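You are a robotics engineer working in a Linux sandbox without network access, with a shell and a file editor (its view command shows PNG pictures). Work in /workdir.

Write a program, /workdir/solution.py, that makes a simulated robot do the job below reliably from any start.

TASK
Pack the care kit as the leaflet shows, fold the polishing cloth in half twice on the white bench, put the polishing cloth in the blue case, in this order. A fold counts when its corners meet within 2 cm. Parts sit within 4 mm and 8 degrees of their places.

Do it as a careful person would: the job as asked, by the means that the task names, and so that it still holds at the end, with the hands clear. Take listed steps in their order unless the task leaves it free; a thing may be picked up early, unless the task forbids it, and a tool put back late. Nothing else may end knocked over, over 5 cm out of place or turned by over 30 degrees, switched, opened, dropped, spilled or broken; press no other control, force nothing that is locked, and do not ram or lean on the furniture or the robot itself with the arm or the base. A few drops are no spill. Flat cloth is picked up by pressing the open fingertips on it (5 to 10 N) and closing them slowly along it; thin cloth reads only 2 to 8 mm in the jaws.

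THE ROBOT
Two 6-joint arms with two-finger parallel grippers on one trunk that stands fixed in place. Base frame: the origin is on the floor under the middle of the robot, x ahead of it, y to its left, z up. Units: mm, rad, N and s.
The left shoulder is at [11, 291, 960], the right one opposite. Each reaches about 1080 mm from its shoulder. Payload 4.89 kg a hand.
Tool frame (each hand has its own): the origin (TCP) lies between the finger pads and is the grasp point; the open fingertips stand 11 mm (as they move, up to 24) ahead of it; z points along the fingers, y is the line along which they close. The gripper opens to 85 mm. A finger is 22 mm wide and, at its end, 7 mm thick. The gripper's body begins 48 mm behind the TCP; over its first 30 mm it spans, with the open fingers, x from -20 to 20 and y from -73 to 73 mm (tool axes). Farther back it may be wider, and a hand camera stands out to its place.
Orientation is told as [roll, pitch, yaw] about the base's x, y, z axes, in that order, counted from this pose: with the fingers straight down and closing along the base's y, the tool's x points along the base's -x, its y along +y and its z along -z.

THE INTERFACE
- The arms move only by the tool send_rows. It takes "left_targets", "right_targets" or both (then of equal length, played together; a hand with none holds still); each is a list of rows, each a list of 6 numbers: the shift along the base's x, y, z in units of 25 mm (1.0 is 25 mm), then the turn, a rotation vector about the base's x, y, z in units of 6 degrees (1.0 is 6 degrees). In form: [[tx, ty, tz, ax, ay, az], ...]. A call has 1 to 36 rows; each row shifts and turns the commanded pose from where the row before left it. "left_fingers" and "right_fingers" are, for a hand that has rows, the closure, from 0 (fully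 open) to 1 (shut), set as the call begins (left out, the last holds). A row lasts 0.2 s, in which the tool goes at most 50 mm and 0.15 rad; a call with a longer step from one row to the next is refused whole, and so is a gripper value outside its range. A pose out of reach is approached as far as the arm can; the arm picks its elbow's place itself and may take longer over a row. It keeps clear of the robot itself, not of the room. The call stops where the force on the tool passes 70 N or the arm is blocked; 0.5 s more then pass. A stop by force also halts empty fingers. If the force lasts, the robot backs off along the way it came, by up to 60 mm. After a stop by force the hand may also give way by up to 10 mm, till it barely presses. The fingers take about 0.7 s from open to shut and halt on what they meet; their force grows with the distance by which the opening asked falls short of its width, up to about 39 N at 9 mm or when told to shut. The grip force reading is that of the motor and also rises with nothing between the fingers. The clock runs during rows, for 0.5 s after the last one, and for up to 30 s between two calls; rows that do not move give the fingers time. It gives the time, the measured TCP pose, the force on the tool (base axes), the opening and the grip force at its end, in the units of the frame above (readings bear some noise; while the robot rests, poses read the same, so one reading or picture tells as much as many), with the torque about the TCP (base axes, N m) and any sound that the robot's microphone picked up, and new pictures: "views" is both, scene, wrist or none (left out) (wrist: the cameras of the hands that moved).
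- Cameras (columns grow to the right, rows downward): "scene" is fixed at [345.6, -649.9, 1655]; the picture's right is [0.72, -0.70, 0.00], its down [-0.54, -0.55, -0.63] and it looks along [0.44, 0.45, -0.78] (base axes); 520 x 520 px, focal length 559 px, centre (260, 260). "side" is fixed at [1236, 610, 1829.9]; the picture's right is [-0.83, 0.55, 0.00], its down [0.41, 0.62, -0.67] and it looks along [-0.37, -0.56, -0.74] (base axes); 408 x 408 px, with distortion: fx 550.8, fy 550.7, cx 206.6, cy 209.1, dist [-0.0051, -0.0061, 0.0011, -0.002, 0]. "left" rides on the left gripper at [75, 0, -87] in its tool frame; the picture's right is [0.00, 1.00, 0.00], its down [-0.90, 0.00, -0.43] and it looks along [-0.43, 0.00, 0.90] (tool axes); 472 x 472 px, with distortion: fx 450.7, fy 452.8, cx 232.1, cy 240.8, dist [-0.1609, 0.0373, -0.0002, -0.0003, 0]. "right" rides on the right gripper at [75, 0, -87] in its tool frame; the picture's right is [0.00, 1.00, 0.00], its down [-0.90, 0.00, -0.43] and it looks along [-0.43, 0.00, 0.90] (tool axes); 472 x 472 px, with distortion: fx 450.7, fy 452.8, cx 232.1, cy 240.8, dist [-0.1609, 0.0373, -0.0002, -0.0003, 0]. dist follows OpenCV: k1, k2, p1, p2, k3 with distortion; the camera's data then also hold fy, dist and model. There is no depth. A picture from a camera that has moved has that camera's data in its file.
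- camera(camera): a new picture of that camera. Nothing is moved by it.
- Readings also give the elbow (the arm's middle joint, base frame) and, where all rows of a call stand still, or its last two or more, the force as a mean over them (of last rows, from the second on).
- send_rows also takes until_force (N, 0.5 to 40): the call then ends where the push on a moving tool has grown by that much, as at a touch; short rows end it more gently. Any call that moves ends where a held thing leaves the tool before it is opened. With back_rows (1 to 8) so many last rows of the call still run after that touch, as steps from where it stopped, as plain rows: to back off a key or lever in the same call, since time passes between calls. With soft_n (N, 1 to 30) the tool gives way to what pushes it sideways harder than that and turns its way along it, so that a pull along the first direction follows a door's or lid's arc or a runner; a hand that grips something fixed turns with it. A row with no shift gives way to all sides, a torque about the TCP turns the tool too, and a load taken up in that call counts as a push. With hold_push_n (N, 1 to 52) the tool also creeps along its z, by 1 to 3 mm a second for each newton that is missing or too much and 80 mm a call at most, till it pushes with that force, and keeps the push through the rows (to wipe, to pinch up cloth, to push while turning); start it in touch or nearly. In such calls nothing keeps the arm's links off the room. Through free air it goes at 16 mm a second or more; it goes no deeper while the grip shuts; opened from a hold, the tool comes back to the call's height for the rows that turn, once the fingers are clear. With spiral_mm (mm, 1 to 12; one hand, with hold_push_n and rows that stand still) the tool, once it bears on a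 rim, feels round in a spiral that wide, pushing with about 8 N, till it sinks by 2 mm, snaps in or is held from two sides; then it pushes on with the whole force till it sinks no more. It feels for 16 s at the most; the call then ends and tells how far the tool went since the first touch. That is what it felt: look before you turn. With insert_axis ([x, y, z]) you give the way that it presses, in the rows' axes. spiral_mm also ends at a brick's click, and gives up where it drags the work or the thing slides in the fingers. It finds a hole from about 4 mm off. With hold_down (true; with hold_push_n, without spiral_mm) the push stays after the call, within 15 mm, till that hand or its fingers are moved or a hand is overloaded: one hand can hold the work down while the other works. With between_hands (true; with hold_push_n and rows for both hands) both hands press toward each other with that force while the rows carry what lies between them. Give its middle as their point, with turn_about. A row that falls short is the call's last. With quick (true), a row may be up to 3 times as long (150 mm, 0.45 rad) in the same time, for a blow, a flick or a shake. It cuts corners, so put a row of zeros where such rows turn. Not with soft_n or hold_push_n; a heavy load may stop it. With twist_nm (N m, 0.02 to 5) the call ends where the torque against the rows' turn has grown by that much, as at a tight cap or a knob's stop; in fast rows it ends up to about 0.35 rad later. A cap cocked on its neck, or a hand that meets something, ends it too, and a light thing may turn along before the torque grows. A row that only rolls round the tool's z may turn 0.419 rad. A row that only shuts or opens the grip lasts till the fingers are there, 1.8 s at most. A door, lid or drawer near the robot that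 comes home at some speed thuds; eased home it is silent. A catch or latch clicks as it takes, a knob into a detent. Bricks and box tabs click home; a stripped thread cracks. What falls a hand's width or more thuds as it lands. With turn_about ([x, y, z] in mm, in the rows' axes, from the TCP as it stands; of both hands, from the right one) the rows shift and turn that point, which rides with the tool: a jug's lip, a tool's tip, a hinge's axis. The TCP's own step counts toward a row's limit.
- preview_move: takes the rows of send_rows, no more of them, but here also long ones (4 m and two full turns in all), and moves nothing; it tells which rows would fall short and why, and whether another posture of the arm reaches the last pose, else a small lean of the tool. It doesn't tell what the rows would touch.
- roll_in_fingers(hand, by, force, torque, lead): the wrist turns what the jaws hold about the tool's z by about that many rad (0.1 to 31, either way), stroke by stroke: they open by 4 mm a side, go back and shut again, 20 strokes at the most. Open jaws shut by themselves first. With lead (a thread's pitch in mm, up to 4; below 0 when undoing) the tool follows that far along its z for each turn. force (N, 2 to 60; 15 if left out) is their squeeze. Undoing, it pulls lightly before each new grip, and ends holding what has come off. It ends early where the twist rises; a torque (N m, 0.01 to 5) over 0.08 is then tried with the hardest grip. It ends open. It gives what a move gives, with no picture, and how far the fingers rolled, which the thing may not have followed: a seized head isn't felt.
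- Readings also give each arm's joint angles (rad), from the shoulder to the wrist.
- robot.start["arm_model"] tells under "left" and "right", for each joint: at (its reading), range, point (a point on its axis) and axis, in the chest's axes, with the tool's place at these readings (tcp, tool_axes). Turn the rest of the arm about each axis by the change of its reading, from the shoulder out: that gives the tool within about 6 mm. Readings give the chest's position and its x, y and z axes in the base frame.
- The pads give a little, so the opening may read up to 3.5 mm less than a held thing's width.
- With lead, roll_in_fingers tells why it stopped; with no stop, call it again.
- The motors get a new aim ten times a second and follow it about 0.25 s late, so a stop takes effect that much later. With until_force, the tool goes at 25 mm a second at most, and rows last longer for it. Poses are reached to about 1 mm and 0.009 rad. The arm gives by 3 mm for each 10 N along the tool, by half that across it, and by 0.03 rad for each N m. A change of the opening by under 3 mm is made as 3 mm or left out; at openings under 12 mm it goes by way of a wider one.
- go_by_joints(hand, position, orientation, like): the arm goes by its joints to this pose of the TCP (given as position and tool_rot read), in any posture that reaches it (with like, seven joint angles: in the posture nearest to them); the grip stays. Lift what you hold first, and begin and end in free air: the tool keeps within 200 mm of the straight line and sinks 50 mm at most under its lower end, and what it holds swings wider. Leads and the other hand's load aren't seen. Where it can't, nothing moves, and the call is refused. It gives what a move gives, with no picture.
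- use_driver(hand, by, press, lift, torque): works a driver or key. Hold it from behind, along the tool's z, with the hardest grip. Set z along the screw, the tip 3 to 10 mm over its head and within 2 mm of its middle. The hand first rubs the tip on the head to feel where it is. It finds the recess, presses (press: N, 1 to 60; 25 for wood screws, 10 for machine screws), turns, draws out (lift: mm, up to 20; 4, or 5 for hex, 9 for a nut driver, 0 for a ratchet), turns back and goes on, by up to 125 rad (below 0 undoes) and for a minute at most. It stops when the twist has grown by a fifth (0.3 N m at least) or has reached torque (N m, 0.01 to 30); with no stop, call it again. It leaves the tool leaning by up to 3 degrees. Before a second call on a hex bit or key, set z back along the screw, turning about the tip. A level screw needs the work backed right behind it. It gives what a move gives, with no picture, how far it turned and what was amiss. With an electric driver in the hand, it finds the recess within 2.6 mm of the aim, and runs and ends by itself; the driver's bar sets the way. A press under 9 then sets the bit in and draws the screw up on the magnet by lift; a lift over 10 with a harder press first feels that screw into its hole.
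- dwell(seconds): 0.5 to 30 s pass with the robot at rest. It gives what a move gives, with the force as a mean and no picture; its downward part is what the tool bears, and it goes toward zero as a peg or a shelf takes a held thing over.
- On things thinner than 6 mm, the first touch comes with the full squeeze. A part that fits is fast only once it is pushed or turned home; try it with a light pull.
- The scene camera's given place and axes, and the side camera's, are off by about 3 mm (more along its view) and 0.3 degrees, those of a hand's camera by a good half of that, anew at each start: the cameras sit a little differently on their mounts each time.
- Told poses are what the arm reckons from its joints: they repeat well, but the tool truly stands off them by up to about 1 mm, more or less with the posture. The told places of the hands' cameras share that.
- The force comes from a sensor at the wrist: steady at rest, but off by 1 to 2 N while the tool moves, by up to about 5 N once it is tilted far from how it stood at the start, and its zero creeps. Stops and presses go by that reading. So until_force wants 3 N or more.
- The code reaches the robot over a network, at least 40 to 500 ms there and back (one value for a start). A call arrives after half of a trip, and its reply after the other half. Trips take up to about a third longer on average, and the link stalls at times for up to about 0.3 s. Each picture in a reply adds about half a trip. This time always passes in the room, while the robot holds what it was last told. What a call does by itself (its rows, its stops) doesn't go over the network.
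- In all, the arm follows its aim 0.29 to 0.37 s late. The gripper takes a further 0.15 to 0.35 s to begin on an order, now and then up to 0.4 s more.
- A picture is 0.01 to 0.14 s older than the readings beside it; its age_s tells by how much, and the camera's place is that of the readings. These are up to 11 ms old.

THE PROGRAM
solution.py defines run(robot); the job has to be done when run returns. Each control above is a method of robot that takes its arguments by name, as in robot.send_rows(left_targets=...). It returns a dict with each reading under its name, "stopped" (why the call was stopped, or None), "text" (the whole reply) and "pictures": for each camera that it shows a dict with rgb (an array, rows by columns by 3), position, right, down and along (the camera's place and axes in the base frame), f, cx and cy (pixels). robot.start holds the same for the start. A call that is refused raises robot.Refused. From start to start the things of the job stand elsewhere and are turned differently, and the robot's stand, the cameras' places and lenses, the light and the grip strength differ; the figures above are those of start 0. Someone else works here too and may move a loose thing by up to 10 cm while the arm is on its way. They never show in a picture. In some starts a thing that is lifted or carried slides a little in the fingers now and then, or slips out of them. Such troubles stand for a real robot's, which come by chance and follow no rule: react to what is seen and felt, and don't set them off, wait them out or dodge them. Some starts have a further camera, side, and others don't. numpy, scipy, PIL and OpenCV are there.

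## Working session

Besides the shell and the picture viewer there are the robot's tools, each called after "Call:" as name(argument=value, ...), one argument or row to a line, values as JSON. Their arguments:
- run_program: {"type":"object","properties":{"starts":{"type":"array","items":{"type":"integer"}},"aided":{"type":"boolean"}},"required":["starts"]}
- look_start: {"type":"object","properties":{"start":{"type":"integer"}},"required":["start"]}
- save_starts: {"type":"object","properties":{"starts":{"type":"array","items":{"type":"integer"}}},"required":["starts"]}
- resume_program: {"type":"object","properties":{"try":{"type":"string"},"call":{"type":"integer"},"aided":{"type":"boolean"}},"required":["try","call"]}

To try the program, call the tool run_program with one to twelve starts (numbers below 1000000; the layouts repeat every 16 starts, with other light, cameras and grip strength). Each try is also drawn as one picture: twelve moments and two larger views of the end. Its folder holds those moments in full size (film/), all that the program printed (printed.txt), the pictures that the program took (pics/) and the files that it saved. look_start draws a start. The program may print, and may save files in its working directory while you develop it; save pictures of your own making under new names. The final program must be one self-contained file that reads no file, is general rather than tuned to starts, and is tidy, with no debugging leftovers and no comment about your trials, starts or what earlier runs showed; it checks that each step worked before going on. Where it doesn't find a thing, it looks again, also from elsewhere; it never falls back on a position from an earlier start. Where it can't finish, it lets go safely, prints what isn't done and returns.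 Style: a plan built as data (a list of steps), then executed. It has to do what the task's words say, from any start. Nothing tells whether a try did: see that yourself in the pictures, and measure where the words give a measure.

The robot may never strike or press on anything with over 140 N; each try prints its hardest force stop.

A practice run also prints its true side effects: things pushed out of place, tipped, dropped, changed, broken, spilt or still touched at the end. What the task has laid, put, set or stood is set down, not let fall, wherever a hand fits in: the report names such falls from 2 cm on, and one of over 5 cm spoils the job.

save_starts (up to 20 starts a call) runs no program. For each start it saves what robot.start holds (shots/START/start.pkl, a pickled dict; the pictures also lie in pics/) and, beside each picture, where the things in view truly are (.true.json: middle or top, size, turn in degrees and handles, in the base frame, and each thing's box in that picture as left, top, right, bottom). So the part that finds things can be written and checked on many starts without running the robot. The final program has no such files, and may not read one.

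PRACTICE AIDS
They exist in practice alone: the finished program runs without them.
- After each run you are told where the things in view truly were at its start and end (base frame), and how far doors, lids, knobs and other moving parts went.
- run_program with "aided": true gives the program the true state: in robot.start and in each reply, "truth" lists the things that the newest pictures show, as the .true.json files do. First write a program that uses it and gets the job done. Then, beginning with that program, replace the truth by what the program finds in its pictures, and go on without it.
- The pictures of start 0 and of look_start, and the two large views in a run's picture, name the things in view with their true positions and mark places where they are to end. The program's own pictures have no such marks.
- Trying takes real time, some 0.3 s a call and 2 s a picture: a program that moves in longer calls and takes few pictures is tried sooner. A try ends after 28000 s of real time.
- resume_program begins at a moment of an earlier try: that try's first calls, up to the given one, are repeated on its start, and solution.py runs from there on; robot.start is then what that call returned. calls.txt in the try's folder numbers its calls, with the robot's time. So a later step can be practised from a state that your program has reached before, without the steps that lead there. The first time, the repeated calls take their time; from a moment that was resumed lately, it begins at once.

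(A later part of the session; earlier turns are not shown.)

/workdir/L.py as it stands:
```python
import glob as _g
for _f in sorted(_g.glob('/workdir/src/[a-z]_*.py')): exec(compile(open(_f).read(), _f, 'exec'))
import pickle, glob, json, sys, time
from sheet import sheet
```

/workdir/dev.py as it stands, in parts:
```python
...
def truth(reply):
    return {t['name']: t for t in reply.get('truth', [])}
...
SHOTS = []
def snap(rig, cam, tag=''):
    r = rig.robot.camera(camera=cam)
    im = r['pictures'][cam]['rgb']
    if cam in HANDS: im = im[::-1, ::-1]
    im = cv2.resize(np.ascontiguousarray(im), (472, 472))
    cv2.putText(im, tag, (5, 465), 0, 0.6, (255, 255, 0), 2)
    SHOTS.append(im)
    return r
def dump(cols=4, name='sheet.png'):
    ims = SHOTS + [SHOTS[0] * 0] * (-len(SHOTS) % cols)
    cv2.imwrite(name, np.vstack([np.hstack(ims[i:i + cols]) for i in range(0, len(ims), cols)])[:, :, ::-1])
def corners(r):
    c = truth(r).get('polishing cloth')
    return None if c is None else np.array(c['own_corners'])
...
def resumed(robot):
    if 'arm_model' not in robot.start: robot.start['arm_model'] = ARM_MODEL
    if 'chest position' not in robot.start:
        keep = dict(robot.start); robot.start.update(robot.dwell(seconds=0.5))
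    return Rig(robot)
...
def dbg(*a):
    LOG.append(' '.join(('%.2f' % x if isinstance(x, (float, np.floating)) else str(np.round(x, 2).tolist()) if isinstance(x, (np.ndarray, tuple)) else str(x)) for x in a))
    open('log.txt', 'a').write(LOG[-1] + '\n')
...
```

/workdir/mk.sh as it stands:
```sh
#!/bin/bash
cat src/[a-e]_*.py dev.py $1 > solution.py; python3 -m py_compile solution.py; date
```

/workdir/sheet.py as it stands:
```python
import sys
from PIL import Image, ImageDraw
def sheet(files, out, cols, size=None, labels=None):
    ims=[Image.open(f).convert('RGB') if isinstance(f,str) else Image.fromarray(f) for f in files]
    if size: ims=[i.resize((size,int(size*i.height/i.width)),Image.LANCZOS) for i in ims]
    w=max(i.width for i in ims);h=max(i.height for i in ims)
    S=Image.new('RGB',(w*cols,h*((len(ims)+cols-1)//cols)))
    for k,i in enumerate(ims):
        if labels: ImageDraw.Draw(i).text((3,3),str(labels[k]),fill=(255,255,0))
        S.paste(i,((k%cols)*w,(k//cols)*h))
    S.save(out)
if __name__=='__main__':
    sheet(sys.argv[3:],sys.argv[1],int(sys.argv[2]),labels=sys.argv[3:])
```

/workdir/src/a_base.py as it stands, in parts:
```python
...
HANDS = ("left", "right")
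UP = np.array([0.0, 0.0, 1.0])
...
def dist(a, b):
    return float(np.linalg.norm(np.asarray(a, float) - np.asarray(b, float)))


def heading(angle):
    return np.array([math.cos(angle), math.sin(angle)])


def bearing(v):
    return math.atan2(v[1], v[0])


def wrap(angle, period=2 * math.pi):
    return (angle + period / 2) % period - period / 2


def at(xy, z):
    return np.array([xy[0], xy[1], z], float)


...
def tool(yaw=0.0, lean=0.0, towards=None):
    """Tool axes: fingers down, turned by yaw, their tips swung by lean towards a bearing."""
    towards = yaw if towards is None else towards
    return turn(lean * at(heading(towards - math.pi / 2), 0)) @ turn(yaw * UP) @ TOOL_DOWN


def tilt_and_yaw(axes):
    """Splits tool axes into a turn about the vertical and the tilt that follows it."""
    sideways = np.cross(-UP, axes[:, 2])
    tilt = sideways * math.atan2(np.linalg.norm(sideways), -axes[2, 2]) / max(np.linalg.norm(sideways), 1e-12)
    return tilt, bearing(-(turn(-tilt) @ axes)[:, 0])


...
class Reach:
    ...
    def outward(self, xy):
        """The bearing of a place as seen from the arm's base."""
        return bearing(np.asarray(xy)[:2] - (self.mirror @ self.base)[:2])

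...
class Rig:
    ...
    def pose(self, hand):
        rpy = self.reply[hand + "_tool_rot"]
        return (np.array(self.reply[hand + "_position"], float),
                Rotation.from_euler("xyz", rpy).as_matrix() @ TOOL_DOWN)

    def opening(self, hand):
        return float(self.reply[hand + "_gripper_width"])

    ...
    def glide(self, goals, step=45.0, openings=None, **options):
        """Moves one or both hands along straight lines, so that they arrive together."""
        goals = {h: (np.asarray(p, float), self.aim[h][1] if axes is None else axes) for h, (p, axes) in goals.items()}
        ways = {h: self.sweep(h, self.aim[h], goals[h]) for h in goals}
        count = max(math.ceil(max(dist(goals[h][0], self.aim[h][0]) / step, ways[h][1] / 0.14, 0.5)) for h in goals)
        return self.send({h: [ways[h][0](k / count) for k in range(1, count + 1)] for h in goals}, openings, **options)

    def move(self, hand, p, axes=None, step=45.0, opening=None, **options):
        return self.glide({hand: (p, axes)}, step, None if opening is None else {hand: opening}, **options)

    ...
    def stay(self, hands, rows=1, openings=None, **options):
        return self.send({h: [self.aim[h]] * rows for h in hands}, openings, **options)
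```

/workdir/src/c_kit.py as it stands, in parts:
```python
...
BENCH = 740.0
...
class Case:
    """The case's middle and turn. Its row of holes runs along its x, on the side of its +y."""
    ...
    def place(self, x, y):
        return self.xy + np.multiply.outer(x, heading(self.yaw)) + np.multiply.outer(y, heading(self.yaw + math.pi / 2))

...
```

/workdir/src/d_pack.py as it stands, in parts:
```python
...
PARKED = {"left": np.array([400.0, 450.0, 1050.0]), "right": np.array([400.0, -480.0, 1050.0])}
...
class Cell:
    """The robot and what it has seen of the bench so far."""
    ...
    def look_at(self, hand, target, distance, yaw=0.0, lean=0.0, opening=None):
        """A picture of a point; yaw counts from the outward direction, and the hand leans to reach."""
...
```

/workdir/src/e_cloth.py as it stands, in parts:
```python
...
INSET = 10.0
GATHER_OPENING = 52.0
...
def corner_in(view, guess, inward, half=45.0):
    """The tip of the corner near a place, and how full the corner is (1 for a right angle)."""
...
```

View /workdir/v/a.png

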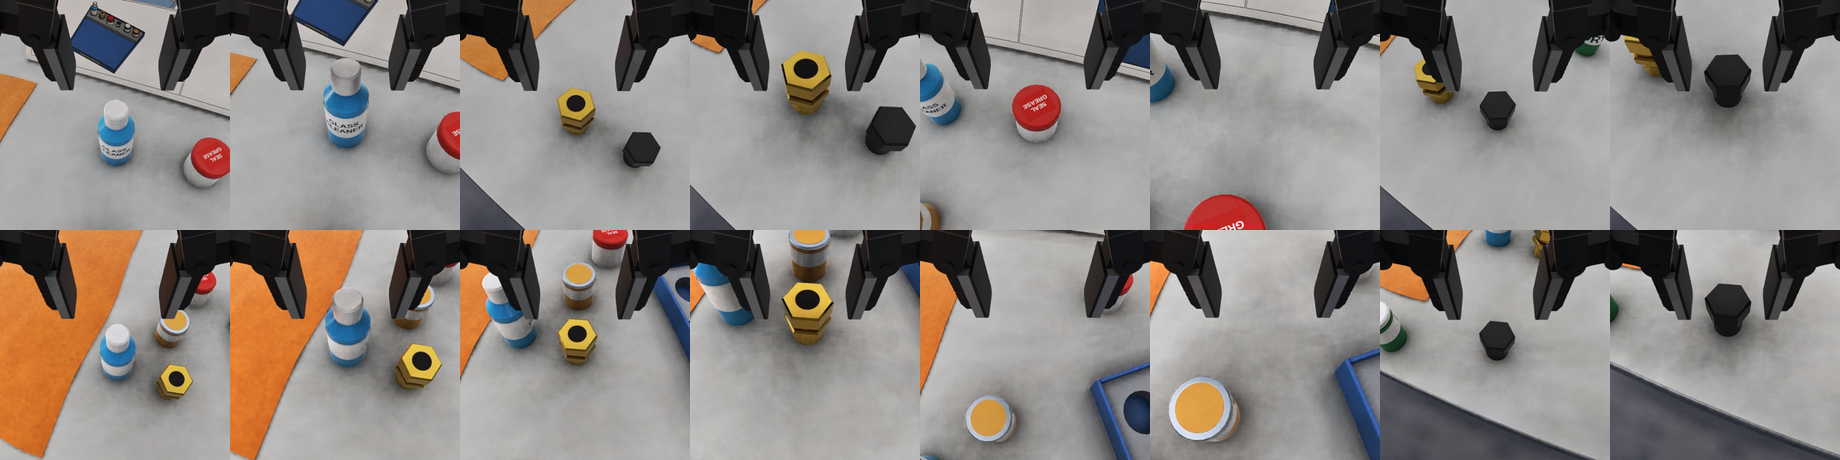

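```bash
cd /workdir && ls runs/017_start20/pics/*.png | tr '\n' ' '; python3 - <<'E'
from L import *
fs=sorted(glob.glob('runs/017_start20/pics/*.png'))[-18:]
ims=[]
for f in fs:
    im=cv2.imread(f)[:,:,::-1]
    ims.append(np.ascontiguousarray(im if 'scene' in f else im[::-1,::-1]))
sheet(ims,'v/a.png',6,320,[f.split('/')[-1] for f in fs])
E
```

```text
runs/017_start20/pics/183_scene.png runs/017_start20/pics/186_left.png runs/017_start20/pics/187_right.png runs/017_start20/pics/193_left.png runs/017_start20/pics/194_right.png runs/017_start20/pics/200_scene.png runs/017_start20/pics/205_scene.png runs/017_start20/pics/206_left.png runs/017_start20/pics/207_right.png runs/017_start20/pics/210_scene.png runs/017_start20/pics/214_left.png runs/017_start20/pics/215_right.png runs/017_start20/pics/217_scene.png runs/017_start20/pics/220_right.png runs/017_start20/pics/221_left.png 
```

View /workdir/v/a.png

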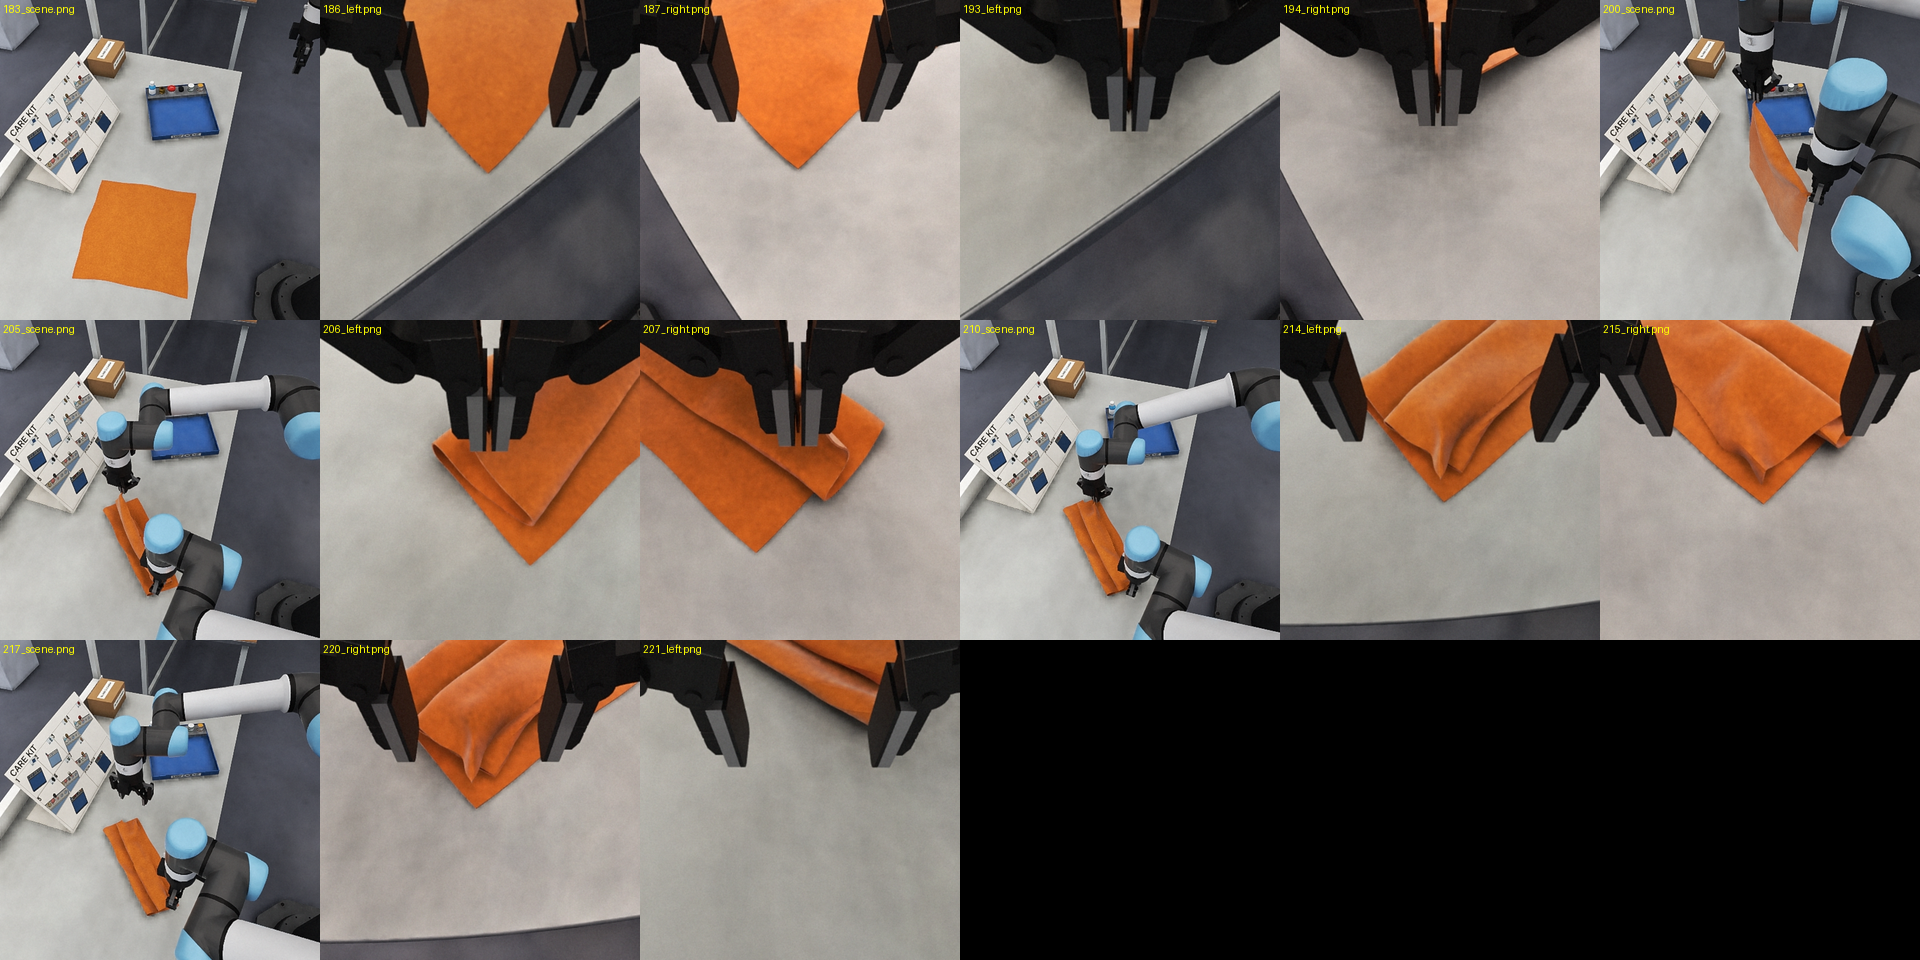

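```bash
cd /workdir && cat > e14.py <<'E'
S = {'left': 1, 'right': -1}
def C3(rig, tag, fresh=False):
    r = rig.robot.camera(camera='scene') if fresh else rig.reply
    c = corners(r)
    if c is None: dbg(tag, None); return
    dbg(tag, str(c.astype(int).tolist()), 'd03 %.0f d12 %.0f all %.0f open %.2f' % (dist(c[0], c[3]), dist(c[1], c[2]), max(dist(a, b) for a in c for b in c), truth(r)['polishing cloth']['lies_open'])); return c
def look(cell, h, tag=''):
    v = cell.look(h); im = np.ascontiguousarray(cell.rig.reply['pictures'][h]['rgb'][::-1, ::-1])
    cv2.putText(im, tag, (5, 465), 0, 0.8, (255, 255, 0), 2); SHOTS.append(im); dump(6); return v
def grab(cell, G, A, inset=INSET, w=GATHER_OPENING):
    rig = cell.rig
    rig.glide({h: (at(G[h] + inset * heading(A[h]), 880), tool(A[h])) for h in G}, openings={h: w for h in G})
    rig.glide({h: (at(G[h] + inset * heading(A[h]), 810), None) for h in G})
    for h in G:
        tip, full = corner_in(look(cell, h, 'pre'), G[h], A[h]); dbg(h, 'corner', tip, G[h], full); G[h] = tip
    rig.glide({h: (at(G[h] + inset * heading(A[h]), 764), None) for h in G}, 20)
    rig.stay(list(G), 3, hold_push_n=7)
    rig.stay(list(G), 5, {h: 0 for h in G}, hold_push_n=7)
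    dbg('shut', *[rig.opening(h) for h in G], *[rig.reply[h + '_gripper_force'] for h in G], *[rig.pose(h)[0][2] for h in G], rig.reply['time_s'])
    return {h: G[h] + inset * heading(A[h]) for h in G}
def tip_pose(xy, z, R): return at(xy, BENCH + z) - 24 * R[:, 2], R
def let_go(cell, hands, variant):
    rig = cell.rig
    if variant == 2:
        rig.stay(hands, 4, hold_push_n=3); rig.stay(hands, 4, {h: 26 for h in hands}, hold_push_n=3)
    else:
        rig.stay(hands, 4, {h: 14 for h in hands})
    rig.glide({h: (rig.aim[h][0] + UP * 30, None) for h in hands}, 8)
    if variant == 1:
        rig.stay(hands, 1, {h: 6 for h in hands})
        rig.glide({h: (at(rig.aim[h][0][:2] + 3 * heading(tilt_and_yaw(rig.aim[h][1])[1]), 769), None) for h in hands}, 8)
        rig.stay(hands, 5, hold_push_n=10)
        rig.glide({h: (rig.aim[h][0] + UP * 30, None) for h in hands}, 8)
    rig.glide({h: (at(rig.aim[h][0], 825), None) for h in hands}, 15, {h: 70 for h in hands})
def fold(cell, hold, open_mid, u, variant, lean=0.0, L=342):
    rig = cell.rig
    c0 = (hold['left'] + hold['right']) / 2; W = dist(hold['left'], hold['right']) / 2; u0 = bearing(hold['left'] - hold['right']) - np.pi / 2
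    def go(c, a, z, step=20, lean=0.0):
        ok = rig.glide({h: tip_pose(c + S[h] * W * heading(a + np.pi / 2), z, tool(a - S[h] * np.pi / 4, lean * (h == 'left'), -0.3)) for h in HANDS}, step)
        if not ok: dbg('SHORT', rig.reply['stopped'], c, a, z)
    d = heading(u); hang = open_mid - 48 * d
    go(c0, u0, 25, 10, lean)
    go(c0 + 40 * heading(u0), u0, 200, 20, lean); c1 = c0 + 70 * heading(u0); go(c1, u0, L + 15, 20, lean)
    for k in (1, 2, 3): go(c1 + (hang - c1) * k / 3, u0 + wrap(u - u0) * k / 3, L + 15, 20, lean * (1 - k / 3))
    C3(rig, 'hang', True)
    go(hang + 40 * d, u, L - 17); go(hang + 200 * d, u, L - 142); go(hang + 150 * d, u, 150); go(open_mid + 77 * d, u, 80)
    T = {}
    for h in HANDS:
        a = u - S[h] * np.pi / 4
        T[h], full = corner_in(look(cell, h, 'free'), open_mid + S[h] * (W + 7) * heading(u + np.pi / 2), a); dbg(h, 'free', T[h], full)
    C3(rig, 'laid')
    u = bearing(T['left'] - T['right']) - np.pi / 2; dbg('span', dist(T['left'], T['right']), 2 * W + 14)
    mid = (T['left'] + T['right']) / 2 + 5 * heading(u)
    go(mid + 20 * heading(u), u, 35, 12); go(mid, u, 5, 8)
    let_go(cell, HANDS, variant)
    look(cell, 'left', 'end'); look(cell, 'right', 'end'); C3(rig, 'end'); go(mid, u, 130)
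    return T, u
def run(robot):
    resumed(robot); cell = Cell(robot); rig = cell.rig
    rig.glide({h: (PARKED[h], tool()) for h in HANDS})
    r = robot.camera(camera='scene'); T0 = truth(r); C = corners(r)[:, :2]; edge = T0['white bench']['top'][0] - 352
    cc = T0['care case']; case = Case(np.array(cc['centre'][:2]), np.radians(cc['yaw']))
    variant = {815: 0, 700: 1, 771: 2, 740: 0, 656: 1, 787: 2, 750: 1}[int(cc['centre'][0])]; dbg('variant', variant)
    u0 = bearing(C[2]-C[1]+C[3]-C[0]); x0 = max(edge + 70, min(640, edge + 150))
    hold = grab(cell, {'left': C[0], 'right': C[1]}, {'left': u0 - np.pi/4, 'right': u0 + np.pi/4})
    T, u = fold(cell, hold, np.array([x0, 130]), 0.0, variant)
    w = u + np.pi / 2
    rig.move('right', [700, -400, 950], tool(1.5))
    hold = grab(cell, {'left': T['right']}, {'left': w - np.pi/4})
    rig.move('left', *tip_pose(hold['left'], 8, tool(w - np.pi/4, 0.5, -0.3)), 10)
    hold.update(grab(cell, {'right': T['right'] + 166 * heading(u)}, {'right': w + np.pi/4}))
    T, u = fold(cell, hold, np.array([x0, 60]), 0.0, variant, 0.5)
    rig.move('left', PARKED['left'], tool())
    cell.look_at('right', at(T['left'] + [85, -85], BENCH), 300, 0, -0.2, 85); look(cell, 'right', 'square')
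    a = u - np.pi / 4
    p = grab(cell, {'right': T['left']}, {'right': a}, 15, 62)['right']
    h = 'right'
    rig.move(h, *tip_pose(p, 30, tool(a)), 10); rig.move(h, *tip_pose(p + 40 * heading(a), 270, tool(a)), 20); C3(rig, 'lift', True); snap(rig, 'scene', 'hang')
    mid = case.place(0, -31); rad = rig.reach[h].outward(mid)
    a = min((case.yaw + k for k in (np.pi / 4, 3 * np.pi / 4)), key=lambda a: abs(wrap(a - rad))); d = heading(a)
    rig.move(h, *tip_pose(mid + 140 * d, 270, tool(a)), 25)
    rig.move(h, *tip_pose(mid + 120 * d, 225, tool(a)), 15)
    rig.move(h, *tip_pose(mid - 85 * d, 35, tool(a)), 15); rig.move(h, *tip_pose(mid - 105 * d, 14, tool(a)), 8)
    let_go(cell, [h], variant); look(cell, h, 'in')
    cell.look_at(h, at(mid, BENCH), 380, 0, -0.2, 85); look(cell, h, 'case'); C3(rig, 'final')
E
./mk.sh e14.py
```

```text
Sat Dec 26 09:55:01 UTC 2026
```

Call:
run_program(
  starts=[16,18,20,22,23,26],
  aided=true,
)

```text
start 16: the program ran to its end; ended at 159 s after 91 calls; force stops 1, the hardest at 70 N; side effects: none; picture: runs/018_start16/film.png
truly, at the start (base frame, mm): care case middle [815.0, -401.0, 752.0], turned -85.0 degrees; glass cleaner bottle middle [970.0, -164.0, 778.0], turned -120.0 degrees; brass gland middle [699.0, -196.0, 759.0], turned -137.0 degrees; grease tub middle [870.0, -186.0, 758.0], turned 66.0 degrees; stopping plug middle [612.0, -363.0, 754.0], turned 4.0 degrees; drying capsule middle [622.0, -228.0, 761.0], turned 98.0 degrees; touch-up paint pot middle [768.0, -155.0, 758.0], turned 46.0 degrees; polishing cloth middle [798.0, 104.0, 741.0], its own corners [[606.0, 265.0, 741.0], [640.0, -77.0, 741.0], [980.0, -50.0, 741.0], [947.0, 291.0, 741.0]], 100% lying open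; white bench top [907.0, -50.0, 740.0], turned -90.0 degrees; blue case top [784.0, -404.0, 744.0], turned -85.0 degrees
truly, at the end (base frame, mm): care case middle [815.0, -401.0, 752.0], turned -85.0 degrees; glass cleaner bottle middle [970.0, -164.0, 778.0], turned -120.0 degrees; brass gland middle [699.0, -196.0, 759.0], turned -137.0 degrees; grease tub middle [870.0, -186.0, 758.0], turned 66.0 degrees; stopping plug middle [612.0, -363.0, 754.0], turned 4.0 degrees; drying capsule middle [622.0, -228.0, 761.0], turned 98.0 degrees; touch-up paint pot middle [780.0, -184.0, 755.0], turned 25.0 degrees; polishing cloth middle [824.0, -425.0, 761.0], its own corners [[693.0, -334.0, 745.0], [711.0, -345.0, 753.0], [895.0, -461.0, 751.0], [810.0, -437.0, 753.0]], 25% lying open; white bench top [907.0, -50.0, 740.0], turned -90.0 degrees; blue case top [784.0, -404.0, 744.0], turned -85.0 degrees

start 18: the program crashed; ended at 42 s after 22 calls; force stops 1, the hardest at 70 N; side effects: ck cloth is still touched; picture: runs/018_start18/film.png
truly, at the start (base frame, mm): care case middle [700.0, -385.0, 752.0], turned 85.0 degrees; glass cleaner bottle middle [508.0, -124.0, 778.0], turned -10.0 degrees; brass gland middle [578.0, -185.0, 759.0], turned -127.0 degrees; grease tub middle [732.0, -196.0, 758.0], turned 38.0 degrees; stopping plug middle [501.0, -244.0, 754.0], turned 58.0 degrees; drying capsule middle [671.0, -187.0, 761.0], turned 70.0 degrees; touch-up paint pot middle [767.0, -131.0, 758.0], turned -59.0 degrees; polishing cloth middle [673.0, 155.0, 741.0], its own corners [[532.0, 362.0, 741.0], [471.0, 24.0, 741.0], [806.0, -43.0, 741.0], [867.0, 295.0, 741.0]], 100% lying open; white bench top [807.0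, 0.0, 740.0], turned -90.0 degrees; blue case top [731.0, -387.0, 744.0], turned 85.0 degrees
truly, at the end (base frame, mm): care case middle [700.0, -385.0, 752.0], turned 85.0 degrees; glass cleaner bottle middle [508.0, -124.0, 778.0], turned -10.0 degrees; brass gland middle [578.0, -185.0, 759.0], turned -127.0 degrees; grease tub middle [732.0, -196.0, 758.0], turned 38.0 degrees; stopping plug middle [501.0, -244.0, 754.0], turned 58.0 degrees; drying capsule middle [671.0, -187.0, 761.0], turned 70.0 degrees; touch-up paint pot middle [767.0, -131.0, 758.0], turned -59.0 degrees; polishing cloth middle [710.0, 129.0, 758.0], its own corners [[679.0, 297.0, 824.0], [683.0, -34.0, 818.0], [617.0, -32.0, 741.0], [652.0, 308.0, 741.0]], 45% lying open; white bench top [807.0, 0.0, 740.0], turned -90.0 degrees; blue case top [731.0, -387.0, 744.0], turned 85.0 degrees; leaflet middle [1029.0, -158.0, 873.0], turned -100.0 degrees
Traceback (most recent call last):
  File "solution.py", line 1220, in run
    T, u = fold(cell, hold, np.array([x0, 130]), 0.0, variant)
           ~~~~^^^^^^^^^^^^^^^^^^^^^^^^^^^^^^^^^^^^^^^^^^^^^^^
  File "solution.py", line 1206, in fold
    u = bearing(T['left'] - T['right']) - np.pi / 2; dbg('span', dist(T['left'], T['right']), 2 * W + 14)
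                ~~~~~~~~~~^~~~~~~~~~~~
TypeError: unsupported operand type(s) for -: 'NoneType' and 'float'

start 20: the program crashed; ended at 118 s after 58 calls; force stops 1, the hardest at 70 N; side effects: ck cloth is still touched; picture: runs/018_start20/film.png
truly, at the start (base frame, mm): care case middle [771.0, -457.0, 752.0], turned -157.0 degrees; glass cleaner bottle middle [796.0, -159.0, 778.0], turned 46.0 degrees; brass gland middle [953.0, -210.0, 759.0], turned -60.0 degrees; grease tub middle [892.0, -194.0, 758.0], turned -55.0 degrees; stopping plug middle [663.0, -172.0, 754.0], turned -176.0 degrees; drying capsule middle [667.0, -226.0, 761.0], turned 141.0 degrees; touch-up paint pot middle [809.0, -236.0, 758.0], turned 78.0 degrees; polishing cloth middle [768.0, 102.0, 741.0], its own corners [[569.0, 254.0, 741.0], [618.0, -86.0, 741.0], [957.0, -44.0, 741.0], [908.0, 296.0, 741.0]], 100% lying open; white bench top [907.0, -50.0, 740.0], turned -90.0 degrees; blue case top [759.0, -429.0, 744.0], turned -157.0 degrees
truly, at the end (base frame, mm): care case middle [771.0, -457.0, 752.0], turned -157.0 degrees; glass cleaner bottle middle [796.0, -159.0, 778.0], turned 46.0 degrees; brass gland middle [953.0, -210.0, 759.0], turned -60.0 degrees; grease tub middle [892.0, -194.0, 758.0], turned -55.0 degrees; stopping plug middle [663.0, -172.0, 754.0], turned -176.0 degrees; drying capsule middle [667.0, -226.0, 761.0], turned 141.0 degrees; touch-up paint pot middle [809.0, -236.0, 758.0], turned 78.0 degrees; polishing cloth middle [751.0, 64.0, 764.0], its own corners [[666.0, 150.0, 748.0], [723.0, 118.0, 827.0], [712.0, 129.0, 827.0], [657.0, 74.0, 742.0]], 22% lying open; white bench top [907.0, -50.0, 740.0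], turned -90.0 degrees; blue case top [759.0, -429.0, 744.0], turned -157.0 degrees; leaflet middle [1119.0, -175.0, 873.0], turned -92.0 degrees
Traceback (most recent call last):
  File "solution.py", line 1226, in run
    T, u = fold(cell, hold, np.array([x0, 60]), 0.0, variant, 0.5)
           ~~~~^^^^^^^^^^^^^^^^^^^^^^^^^^^^^^^^^^^^^^^^^^^^^^^^^^^
  File "solution.py", line 1206, in fold
    u = bearing(T['left'] - T['right']) - np.pi / 2; dbg('span', dist(T['left'], T['right']), 2 * W + 14)
                ~~~~~~~~~~^~~~~~~~~~~~
TypeError: unsupported operand type(s) for -: 'float' and 'NoneType'

start 22: the program crashed; ended at 104 s after 57 calls; force stops 0; side effects: ck cloth is still touched; picture: runs/018_start22/film.png
truly, at the start (base frame, mm): care case middle [740.0, -456.0, 752.0], turned -23.0 degrees; glass cleaner bottle middle [768.0, -183.0, 778.0], turned 35.0 degrees; brass gland middle [574.0, -163.0, 759.0], turned -7.0 degrees; grease tub middle [964.0, -234.0, 758.0], turned 131.0 degrees; stopping plug middle [858.0, -147.0, 754.0], turned -122.0 degrees; drying capsule middle [864.0, -227.0, 761.0], turned -180.0 degrees; touch-up paint pot middle [685.0, -150.0, 758.0], turned -164.0 degrees; polishing cloth middle [777.0, 79.0, 741.0], its own corners [[591.0, 247.0, 741.0], [612.0, -96.0, 741.0], [953.0, -82.0, 741.0], [933.0, 261.0, 741.0]], 100% lying open; white bench top [907.0, -50.0, 740.0], turned -90.0 degrees; blue case top [728.0, -485.0, 744.0], turned -23.0 degrees
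truly, at the end (base frame, mm): care case middle [740.0, -456.0, 752.0], turned -23.0 degrees; glass cleaner bottle middle [768.0, -183.0, 778.0], turned 35.0 degrees; brass gland middle [574.0, -163.0, 759.0], turned -7.0 degrees; grease tub middle [964.0, -234.0, 758.0], turned 131.0 degrees; stopping plug middle [858.0, -147.0, 754.0], turned -122.0 degrees; drying capsule middle [864.0, -227.0, 761.0], turned -180.0 degrees; touch-up paint pot middle [685.0, -150.0, 758.0], turned -164.0 degrees; polishing cloth middle [754.0, 64.0, 767.0], its own corners [[665.0, 146.0, 742.0], [718.0, 125.0, 825.0], [713.0, 129.0, 823.0], [644.0, 96.0, 743.0]], 23% lying open; white bench top [907.0, -50.0, 740.0], turned -90.0 degrees; blue case top [728.0, -485.0, 744.0], turned -23.0 degrees; leaflet middle [1135.0, -190.0, 873.0], turned -95.0 degrees
Traceback (most recent call last):
  File "solution.py", line 1226, in run
    T, u = fold(cell, hold, np.array([x0, 60]), 0.0, variant, 0.5)
           ~~~~^^^^^^^^^^^^^^^^^^^^^^^^^^^^^^^^^^^^^^^^^^^^^^^^^^^
  File "solution.py", line 1206, in fold
    u = bearing(T['left'] - T['right']) - np.pi / 2; dbg('span', dist(T['left'], T['right']), 2 * W + 14)
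                ~~~~~~~~~~^~~~~~~~~~~~
TypeError: unsupported operand type(s) for -: 'float' and 'NoneType'

start 23: the program crashed; ended at 112 s after 61 calls; force stops 0; side effects: ck cloth is still touched; picture: runs/018_start23/film.png
truly, at the start (base frame, mm): care case middle [656.0, -445.0, 752.0], turned 1.0 degrees; glass cleaner bottle middle [845.0, -246.0, 778.0], turned -112.0 degrees; brass gland middle [688.0, -246.0, 759.0], turned 56.0 degrees; grease tub middle [819.0, -182.0, 758.0], turned -77.0 degrees; stopping plug middle [733.0, -193.0, 754.0], turned 159.0 degrees; drying capsule middle [868.0, -390.0, 761.0], turned 100.0 degrees; touch-up paint pot middle [559.0, -234.0, 758.0], turned 43.0 degrees; polishing cloth middle [650.0, 48.0, 741.0], its own corners [[459.0, 209.0, 741.0], [491.0, -132.0, 741.0], [832.0, -107.0, 741.0], [800.0, 235.0, 741.0]], 100% lying open; white bench top [807.0, -100.0, 740.0], turned -90.0 degrees; blue case top [656.0, -476.0, 744.0], turned 1.0 degrees; leaflet middle [996.0, -98.0, 873.0], turned -93.0 degrees
truly, at the end (base frame, mm): care case middle [656.0, -445.0, 752.0], turned 1.0 degrees; glass cleaner bottle middle [845.0, -246.0, 778.0], turned -112.0 degrees; brass gland middle [688.0, -246.0, 759.0], turned 56.0 degrees; grease tub middle [819.0, -182.0, 758.0], turned -77.0 degrees; stopping plug middle [733.0, -193.0, 754.0], turned 159.0 degrees; drying capsule middle [868.0, -390.0, 761.0], turned 100.0 degrees; touch-up paint pot middle [559.0, -234.0, 758.0], turned 43.0 degrees; polishing cloth middle [718.0, 40.0, 768.0], its own corners [[651.0, 143.0, 752.0], [678.0, 124.0, 826.0], [667.0, 42.0, 773.0], [592.0, 15.0, 760.0]], 24% lying open; white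 bench top [807.0, -100.0, 740.0], turned -90.0 degrees; blue case top [656.0, -476.0, 744.0], turned 1.0 degrees; leaflet middle [996.0, -98.0, 873.0], turned -93.0 degrees
Traceback (most recent call last):
  File "solution.py", line 1226, in run
    T, u = fold(cell, hold, np.array([x0, 60]), 0.0, variant, 0.5)
           ~~~~^^^^^^^^^^^^^^^^^^^^^^^^^^^^^^^^^^^^^^^^^^^^^^^^^^^
  File "solution.py", line 1206, in fold
    u = bearing(T['left'] - T['right']) - np.pi / 2; dbg('span', dist(T['left'], T['right']), 2 * W + 14)
                ~~~~~~~~~~^~~~~~~~~~~~
TypeError: unsupported operand type(s) for -: 'NoneType' and 'float'

start 26: the program crashed; ended at 119 s after 58 calls; force stops 0; side effects: ck cloth is still touched; picture: runs/018_start26/film.png
truly, at the start (base frame, mm): care case middle [787.0, -443.0, 752.0], turned -58.0 degrees; glass cleaner bottle middle [735.0, -148.0, 778.0], turned 52.0 degrees; brass gland middle [733.0, -204.0, 759.0], turned 12.0 degrees; grease tub middle [856.0, -201.0, 758.0], turned 126.0 degrees; stopping plug middle [604.0, -200.0, 754.0], turned -104.0 degrees; drying capsule middle [579.0, -109.0, 761.0], turned 105.0 degrees; touch-up paint pot middle [790.0, -187.0, 758.0], turned 89.0 degrees; polishing cloth middle [790.0, 59.0, 741.0], its own corners [[604.0, 226.0, 741.0], [626.0, -117.0, 741.0], [967.0, -101.0, 741.0], [945.0, 242.0, 741.0]], 100% lying open; white bench top [907.0, -50.0, 740.0], turned -90.0 degrees; blue case top [760.0, -460.0, 744.0], turned -58.0 degrees
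truly, at the end (base frame, mm): care case middle [787.0, -443.0, 752.0], turned -58.0 degrees; glass cleaner bottle middle [735.0, -148.0, 778.0], turned 52.0 degrees; brass gland middle [733.0, -204.0, 759.0], turned 12.0 degrees; grease tub middle [856.0, -201.0, 758.0], turned 126.0 degrees; stopping plug middle [604.0, -200.0, 754.0], turned -104.0 degrees; drying capsule middle [579.0, -109.0, 761.0], turned 105.0 degrees; touch-up paint pot middle [790.0, -187.0, 758.0], turned 89.0 degrees; polishing cloth middle [760.0, 70.0, 769.0], its own corners [[713.0, 176.0, 742.0], [710.0, 126.0, 835.0], [709.0, 127.0, 832.0], [658.0, 61.0, 746.0]], 24% lying open; white bench top [907.0, -50.0, 740.0], turned -90.0 degrees; blue case top [760.0, -460.0, 744.0], turned -58.0 degrees; leaflet middle [1114.0, -174.0, 873.0], turned -84.0 degrees
Traceback (most recent call last):
  File "solution.py", line 1226, in run
    T, u = fold(cell, hold, np.array([x0, 60]), 0.0, variant, 0.5)
           ~~~~^^^^^^^^^^^^^^^^^^^^^^^^^^^^^^^^^^^^^^^^^^^^^^^^^^^
  File "solution.py", line 1206, in fold
    u = bearing(T['left'] - T['right']) - np.pi / 2; dbg('span', dist(T['left'], T['right']), 2 * W + 14)
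                ~~~~~~~~~~^~~~~~~~~~~~
TypeError: unsupported operand type(s) for -: 'NoneType' and 'NoneType'
```

```bash
cd /workdir; for d in runs/018_*; do echo == $d; cat $d/log.txt; done
```

```text
== runs/018_start16
variant 0
left corner [608.41, 263.82] [606.0, 265.0] 1.03
right corner [643.04, -76.94] [640.0, -77.0] 1.11
shut 2.80 7.20 2.40 2.10 764.20 764.20 13.50
hang [[586, 300, 1103], [593, -32, 1096], [617, -34, 782], [595, 308, 795]] d03 308 d12 315 all 464 open 0.10
left free [653.54, 304.99] 1.10
right free [650.19, -34.65] 1.15
laid [[710, 300, 827], [718, -32, 819], [648, -34, 741], [650, 307, 741]] d03 105 d12 105 all 354 open 0.50
span 339.66 342.37
end [[628, 296, 748], [649, -28, 743], [648, -34, 741], [650, 307, 741]] d03 26 d12 6 all 341 open 0.50
left corner [649.29, -33.05] [650.19, -34.65] 1.15
shut 7.20 17.40 764.20 60.90
right corner [800.03, -35.21] [816.18, -36.28] 1.11
shut 4.00 3.30 764.40 79.00
SHORT None [725.76, 42.94] 1.56 357
hang [[574, 128, 789], [596, 124, 1105], [602, -31, 976], [600, 27, 752]] d03 111 d12 202 all 366 open 0.11
left free [654.75, 130.9] 0.83
right free [648.92, -31.04] 3.17
laid [[651, 134, 746], [721, 124, 828], [774, -41, 776], [613, 24, 745]] d03 116 d12 181 all 216 open 0.29
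span 162.04 150.61
end [[652, 134, 741], [659, 123, 744], [758, -42, 767], [614, 18, 745]] d03 122 d12 194 all 207 open 0.27
right corner [651.5, 131.49] [654.75, 130.9] 0.92
shut 3.20 21.80 765.20 129.00
lift [[679, 97, 1009], [692, 83, 1016], [690, -7, 774], [605, 46, 741]] d03 283 d12 258 all 291 open 0.12
final [[693, -334, 745], [711, -345, 753], [895, -461, 751], [810, -437, 753]] d03 156 d12 218 all 239 open 0.25
== runs/018_start18
variant 1
left corner [533.5, 361.56] [532.0, 362.0] 1.00
right corner [473.76, 24.33] [471.0, 24.0] 1.10
shut 2.30 33.60 33.80 0.40 764.30 762.90 17.20
hang [[554, 297, 1102], [558, -34, 1095], [561, -32, 781], [574, 309, 798]] d03 305 d12 314 all 460 open 0.10
left free None 0.00
right free [619.83, -31.29] 1.09
laid [[679, 297, 824], [683, -34, 818], [617, -32, 741], [652, 308, 741]] d03 88 d12 101 all 352 open 0.45
== runs/018_start20
variant 2
left corner [567.56, 251.96] [569.0, 254.0] 1.02
right corner [618.48, -81.9] [618.0, -86.0] 1.11
shut 1.90 14.10 31.00 0.00 763.90 764.20 16.30
hang [[588, 296, 1099], [592, -31, 1096], [649, -40, 784], [610, 299, 793]] d03 307 d12 317 all 465 open 0.13
left free [671.1, 298.69] 0.78
right free [667.92, -27.47] 0.78
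laid [[713, 297, 822], [717, -31, 819], [667, -30, 741], [673, 301, 741]] d03 90 d12 93 all 344 open 0.45
span 326.18 337.58
end [[654, 300, 741], [674, -27, 742], [667, -33, 741], [673, 301, 741]] d03 19 d12 9 all 334 open 0.46
left corner [668.52, -35.37] [667.92, -27.47] 1.18
shut 3.00 5.80 763.90 75.00
right corner [812.08, -43.26] [833.91, -29.09] 0.84
shut 3.00 9.90 764.10 94.20
SHORT None [744.55, 37.63] 1.51 357
hang [[585, 133, 792], [598, 118, 1104], [587, 129, 1104], [610, 100, 780]] d03 43 d12 16 all 326 open 0.08
left free [665.08, 146.78] 0.57
right free None 0.00
laid [[666, 150, 748], [723, 118, 827], [712, 129, 827], [657, 74, 742]] d03 77 d12 16 all 116 open 0.22
== runs/018_start22
variant 0
left corner [590.52, 246.85] [591.0, 247.0] 1.01
right corner [614.65, -94.98] [612.0, -96.0] 1.11
shut 2.30 2.10 11.90 27.00 764.50 764.20 18.30
hang [[590, 296, 1099], [593, -32, 1095], [578, -36, 781], [586, 306, 794]] d03 305 d12 314 all 460 open 0.12
left free [657.2, 303.35] 1.10
right free [646.83, -33.39] 1.15
laid [[714, 296, 822], [718, -31, 817], [645, -34, 741], [658, 304, 741]] d03 99 d12 105 all 349 open 0.49
span 336.90 342.55
end [[643, 293, 746], [647, -27, 743], [645, -34, 741], [658, 304, 741]] d03 19 d12 8 all 338 open 0.49
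left corner [645.35, -35.25] [646.83, -33.39] 1.15
shut 3.10 7.70 764.20 68.20
right corner [792.64, -42.47] [812.75, -38.5] 1.08
shut 2.30 26.80 764.60 82.60
SHORT None [722.77, 38.12] 1.52 357
hang [[600, 147, 793], [593, 126, 1103], [589, 129, 1101], [607, 104, 778]] d03 46 d12 5 all 326 open 0.07
left free [665.2, 145.71] 0.79
right free None 0.00
laid [[665, 146, 742], [718, 125, 825], [713, 129, 823], [644, 96, 743]] d03 54 d12 7 all 114 open 0.23
== runs/018_start23
variant 1
left corner [459.56, 208.96] [459.0, 209.0] 1.03
right corner [491.52, -130.5] [491.0, -132.0] 1.09
shut 2.40 2.00 7.50 39.00 763.90 764.00 18.40
hang [[556, 296, 1095], [550, -40, 1098], [569, -48, 786], [597, 293, 788]] d03 310 d12 313 all 463 open 0.08
left free [617.07, 289.77] 1.08
right free [617.99, -30.16] 1.73
laid [[681, 295, 817], [675, -40, 821], [624, -37, 741], [621, 292, 741]] d03 97 d12 95 all 346 open 0.47
span 319.92 340.82
end [[623, 297, 742], [609, -35, 741], [622, -40, 741], [623, 291, 741]] d03 6 d12 14 all 337 open 0.48
left corner [610.24, -34.25] [617.99, -30.16] 1.44
shut 2.40 39.00 765.90 77.80
right corner [744.06, -50.38] [783.99, -29.68] 0.51
shut 2.40 38.40 764.20 90.20
hang [[562, 122, 790], [553, 124, 1103], [550, -13, 1011], [563, 22, 761]] d03 104 d12 165 all 357 open 0.11
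left free None 0.00
right free [605.0, -2.54] 2.84
laid [[651, 143, 752], [678, 124, 826], [667, 42, 773], [592, 15, 760]] d03 141 d12 98 all 154 open 0.24
== runs/018_start26
variant 2
left corner [605.96, 226.33] [604.0, 226.0] 1.03
right corner [627.6, -115.06] [626.0, -117.0] 1.12
shut 1.70 2.90 33.30 6.60 764.50 764.20 20.50
hang [[598, 287, 1094], [587, -39, 1094], [611, -52, 789], [619, 290, 793]] d03 302 d12 306 all 456 open 0.10
left free [656.38, 290.64] 1.10
right free [652.43, -50.66] 1.15
laid [[723, 287, 817], [712, -39, 816], [651, -52, 741], [655, 292, 741]] d03 102 d12 98 all 355 open 0.47
span 341.32 341.93
end [[673, 276, 743], [661, -52, 742], [651, -52, 741], [654, 292, 741]] d03 25 d12 10 all 344 open 0.47
left corner [651.76, -50.33] [652.43, -50.66] 1.20
shut 3.20 32.50 765.40 76.70
right corner [786.58, -57.75] [818.42, -52.58] 0.71
shut 2.30 8.00 764.10 93.90
SHORT None [723.46, 22.91] 1.51 357
hang [[592, 129, 819], [585, 126, 1112], [584, 127, 1109], [608, 76, 780]] d03 68 d12 3 all 337 open 0.09
left free None 0.00
right free None 0.00
laid [[713, 176, 742], [710, 126, 835], [709, 127, 832], [658, 61, 746]] d03 128 d12 3 all 128 open 0.24
```

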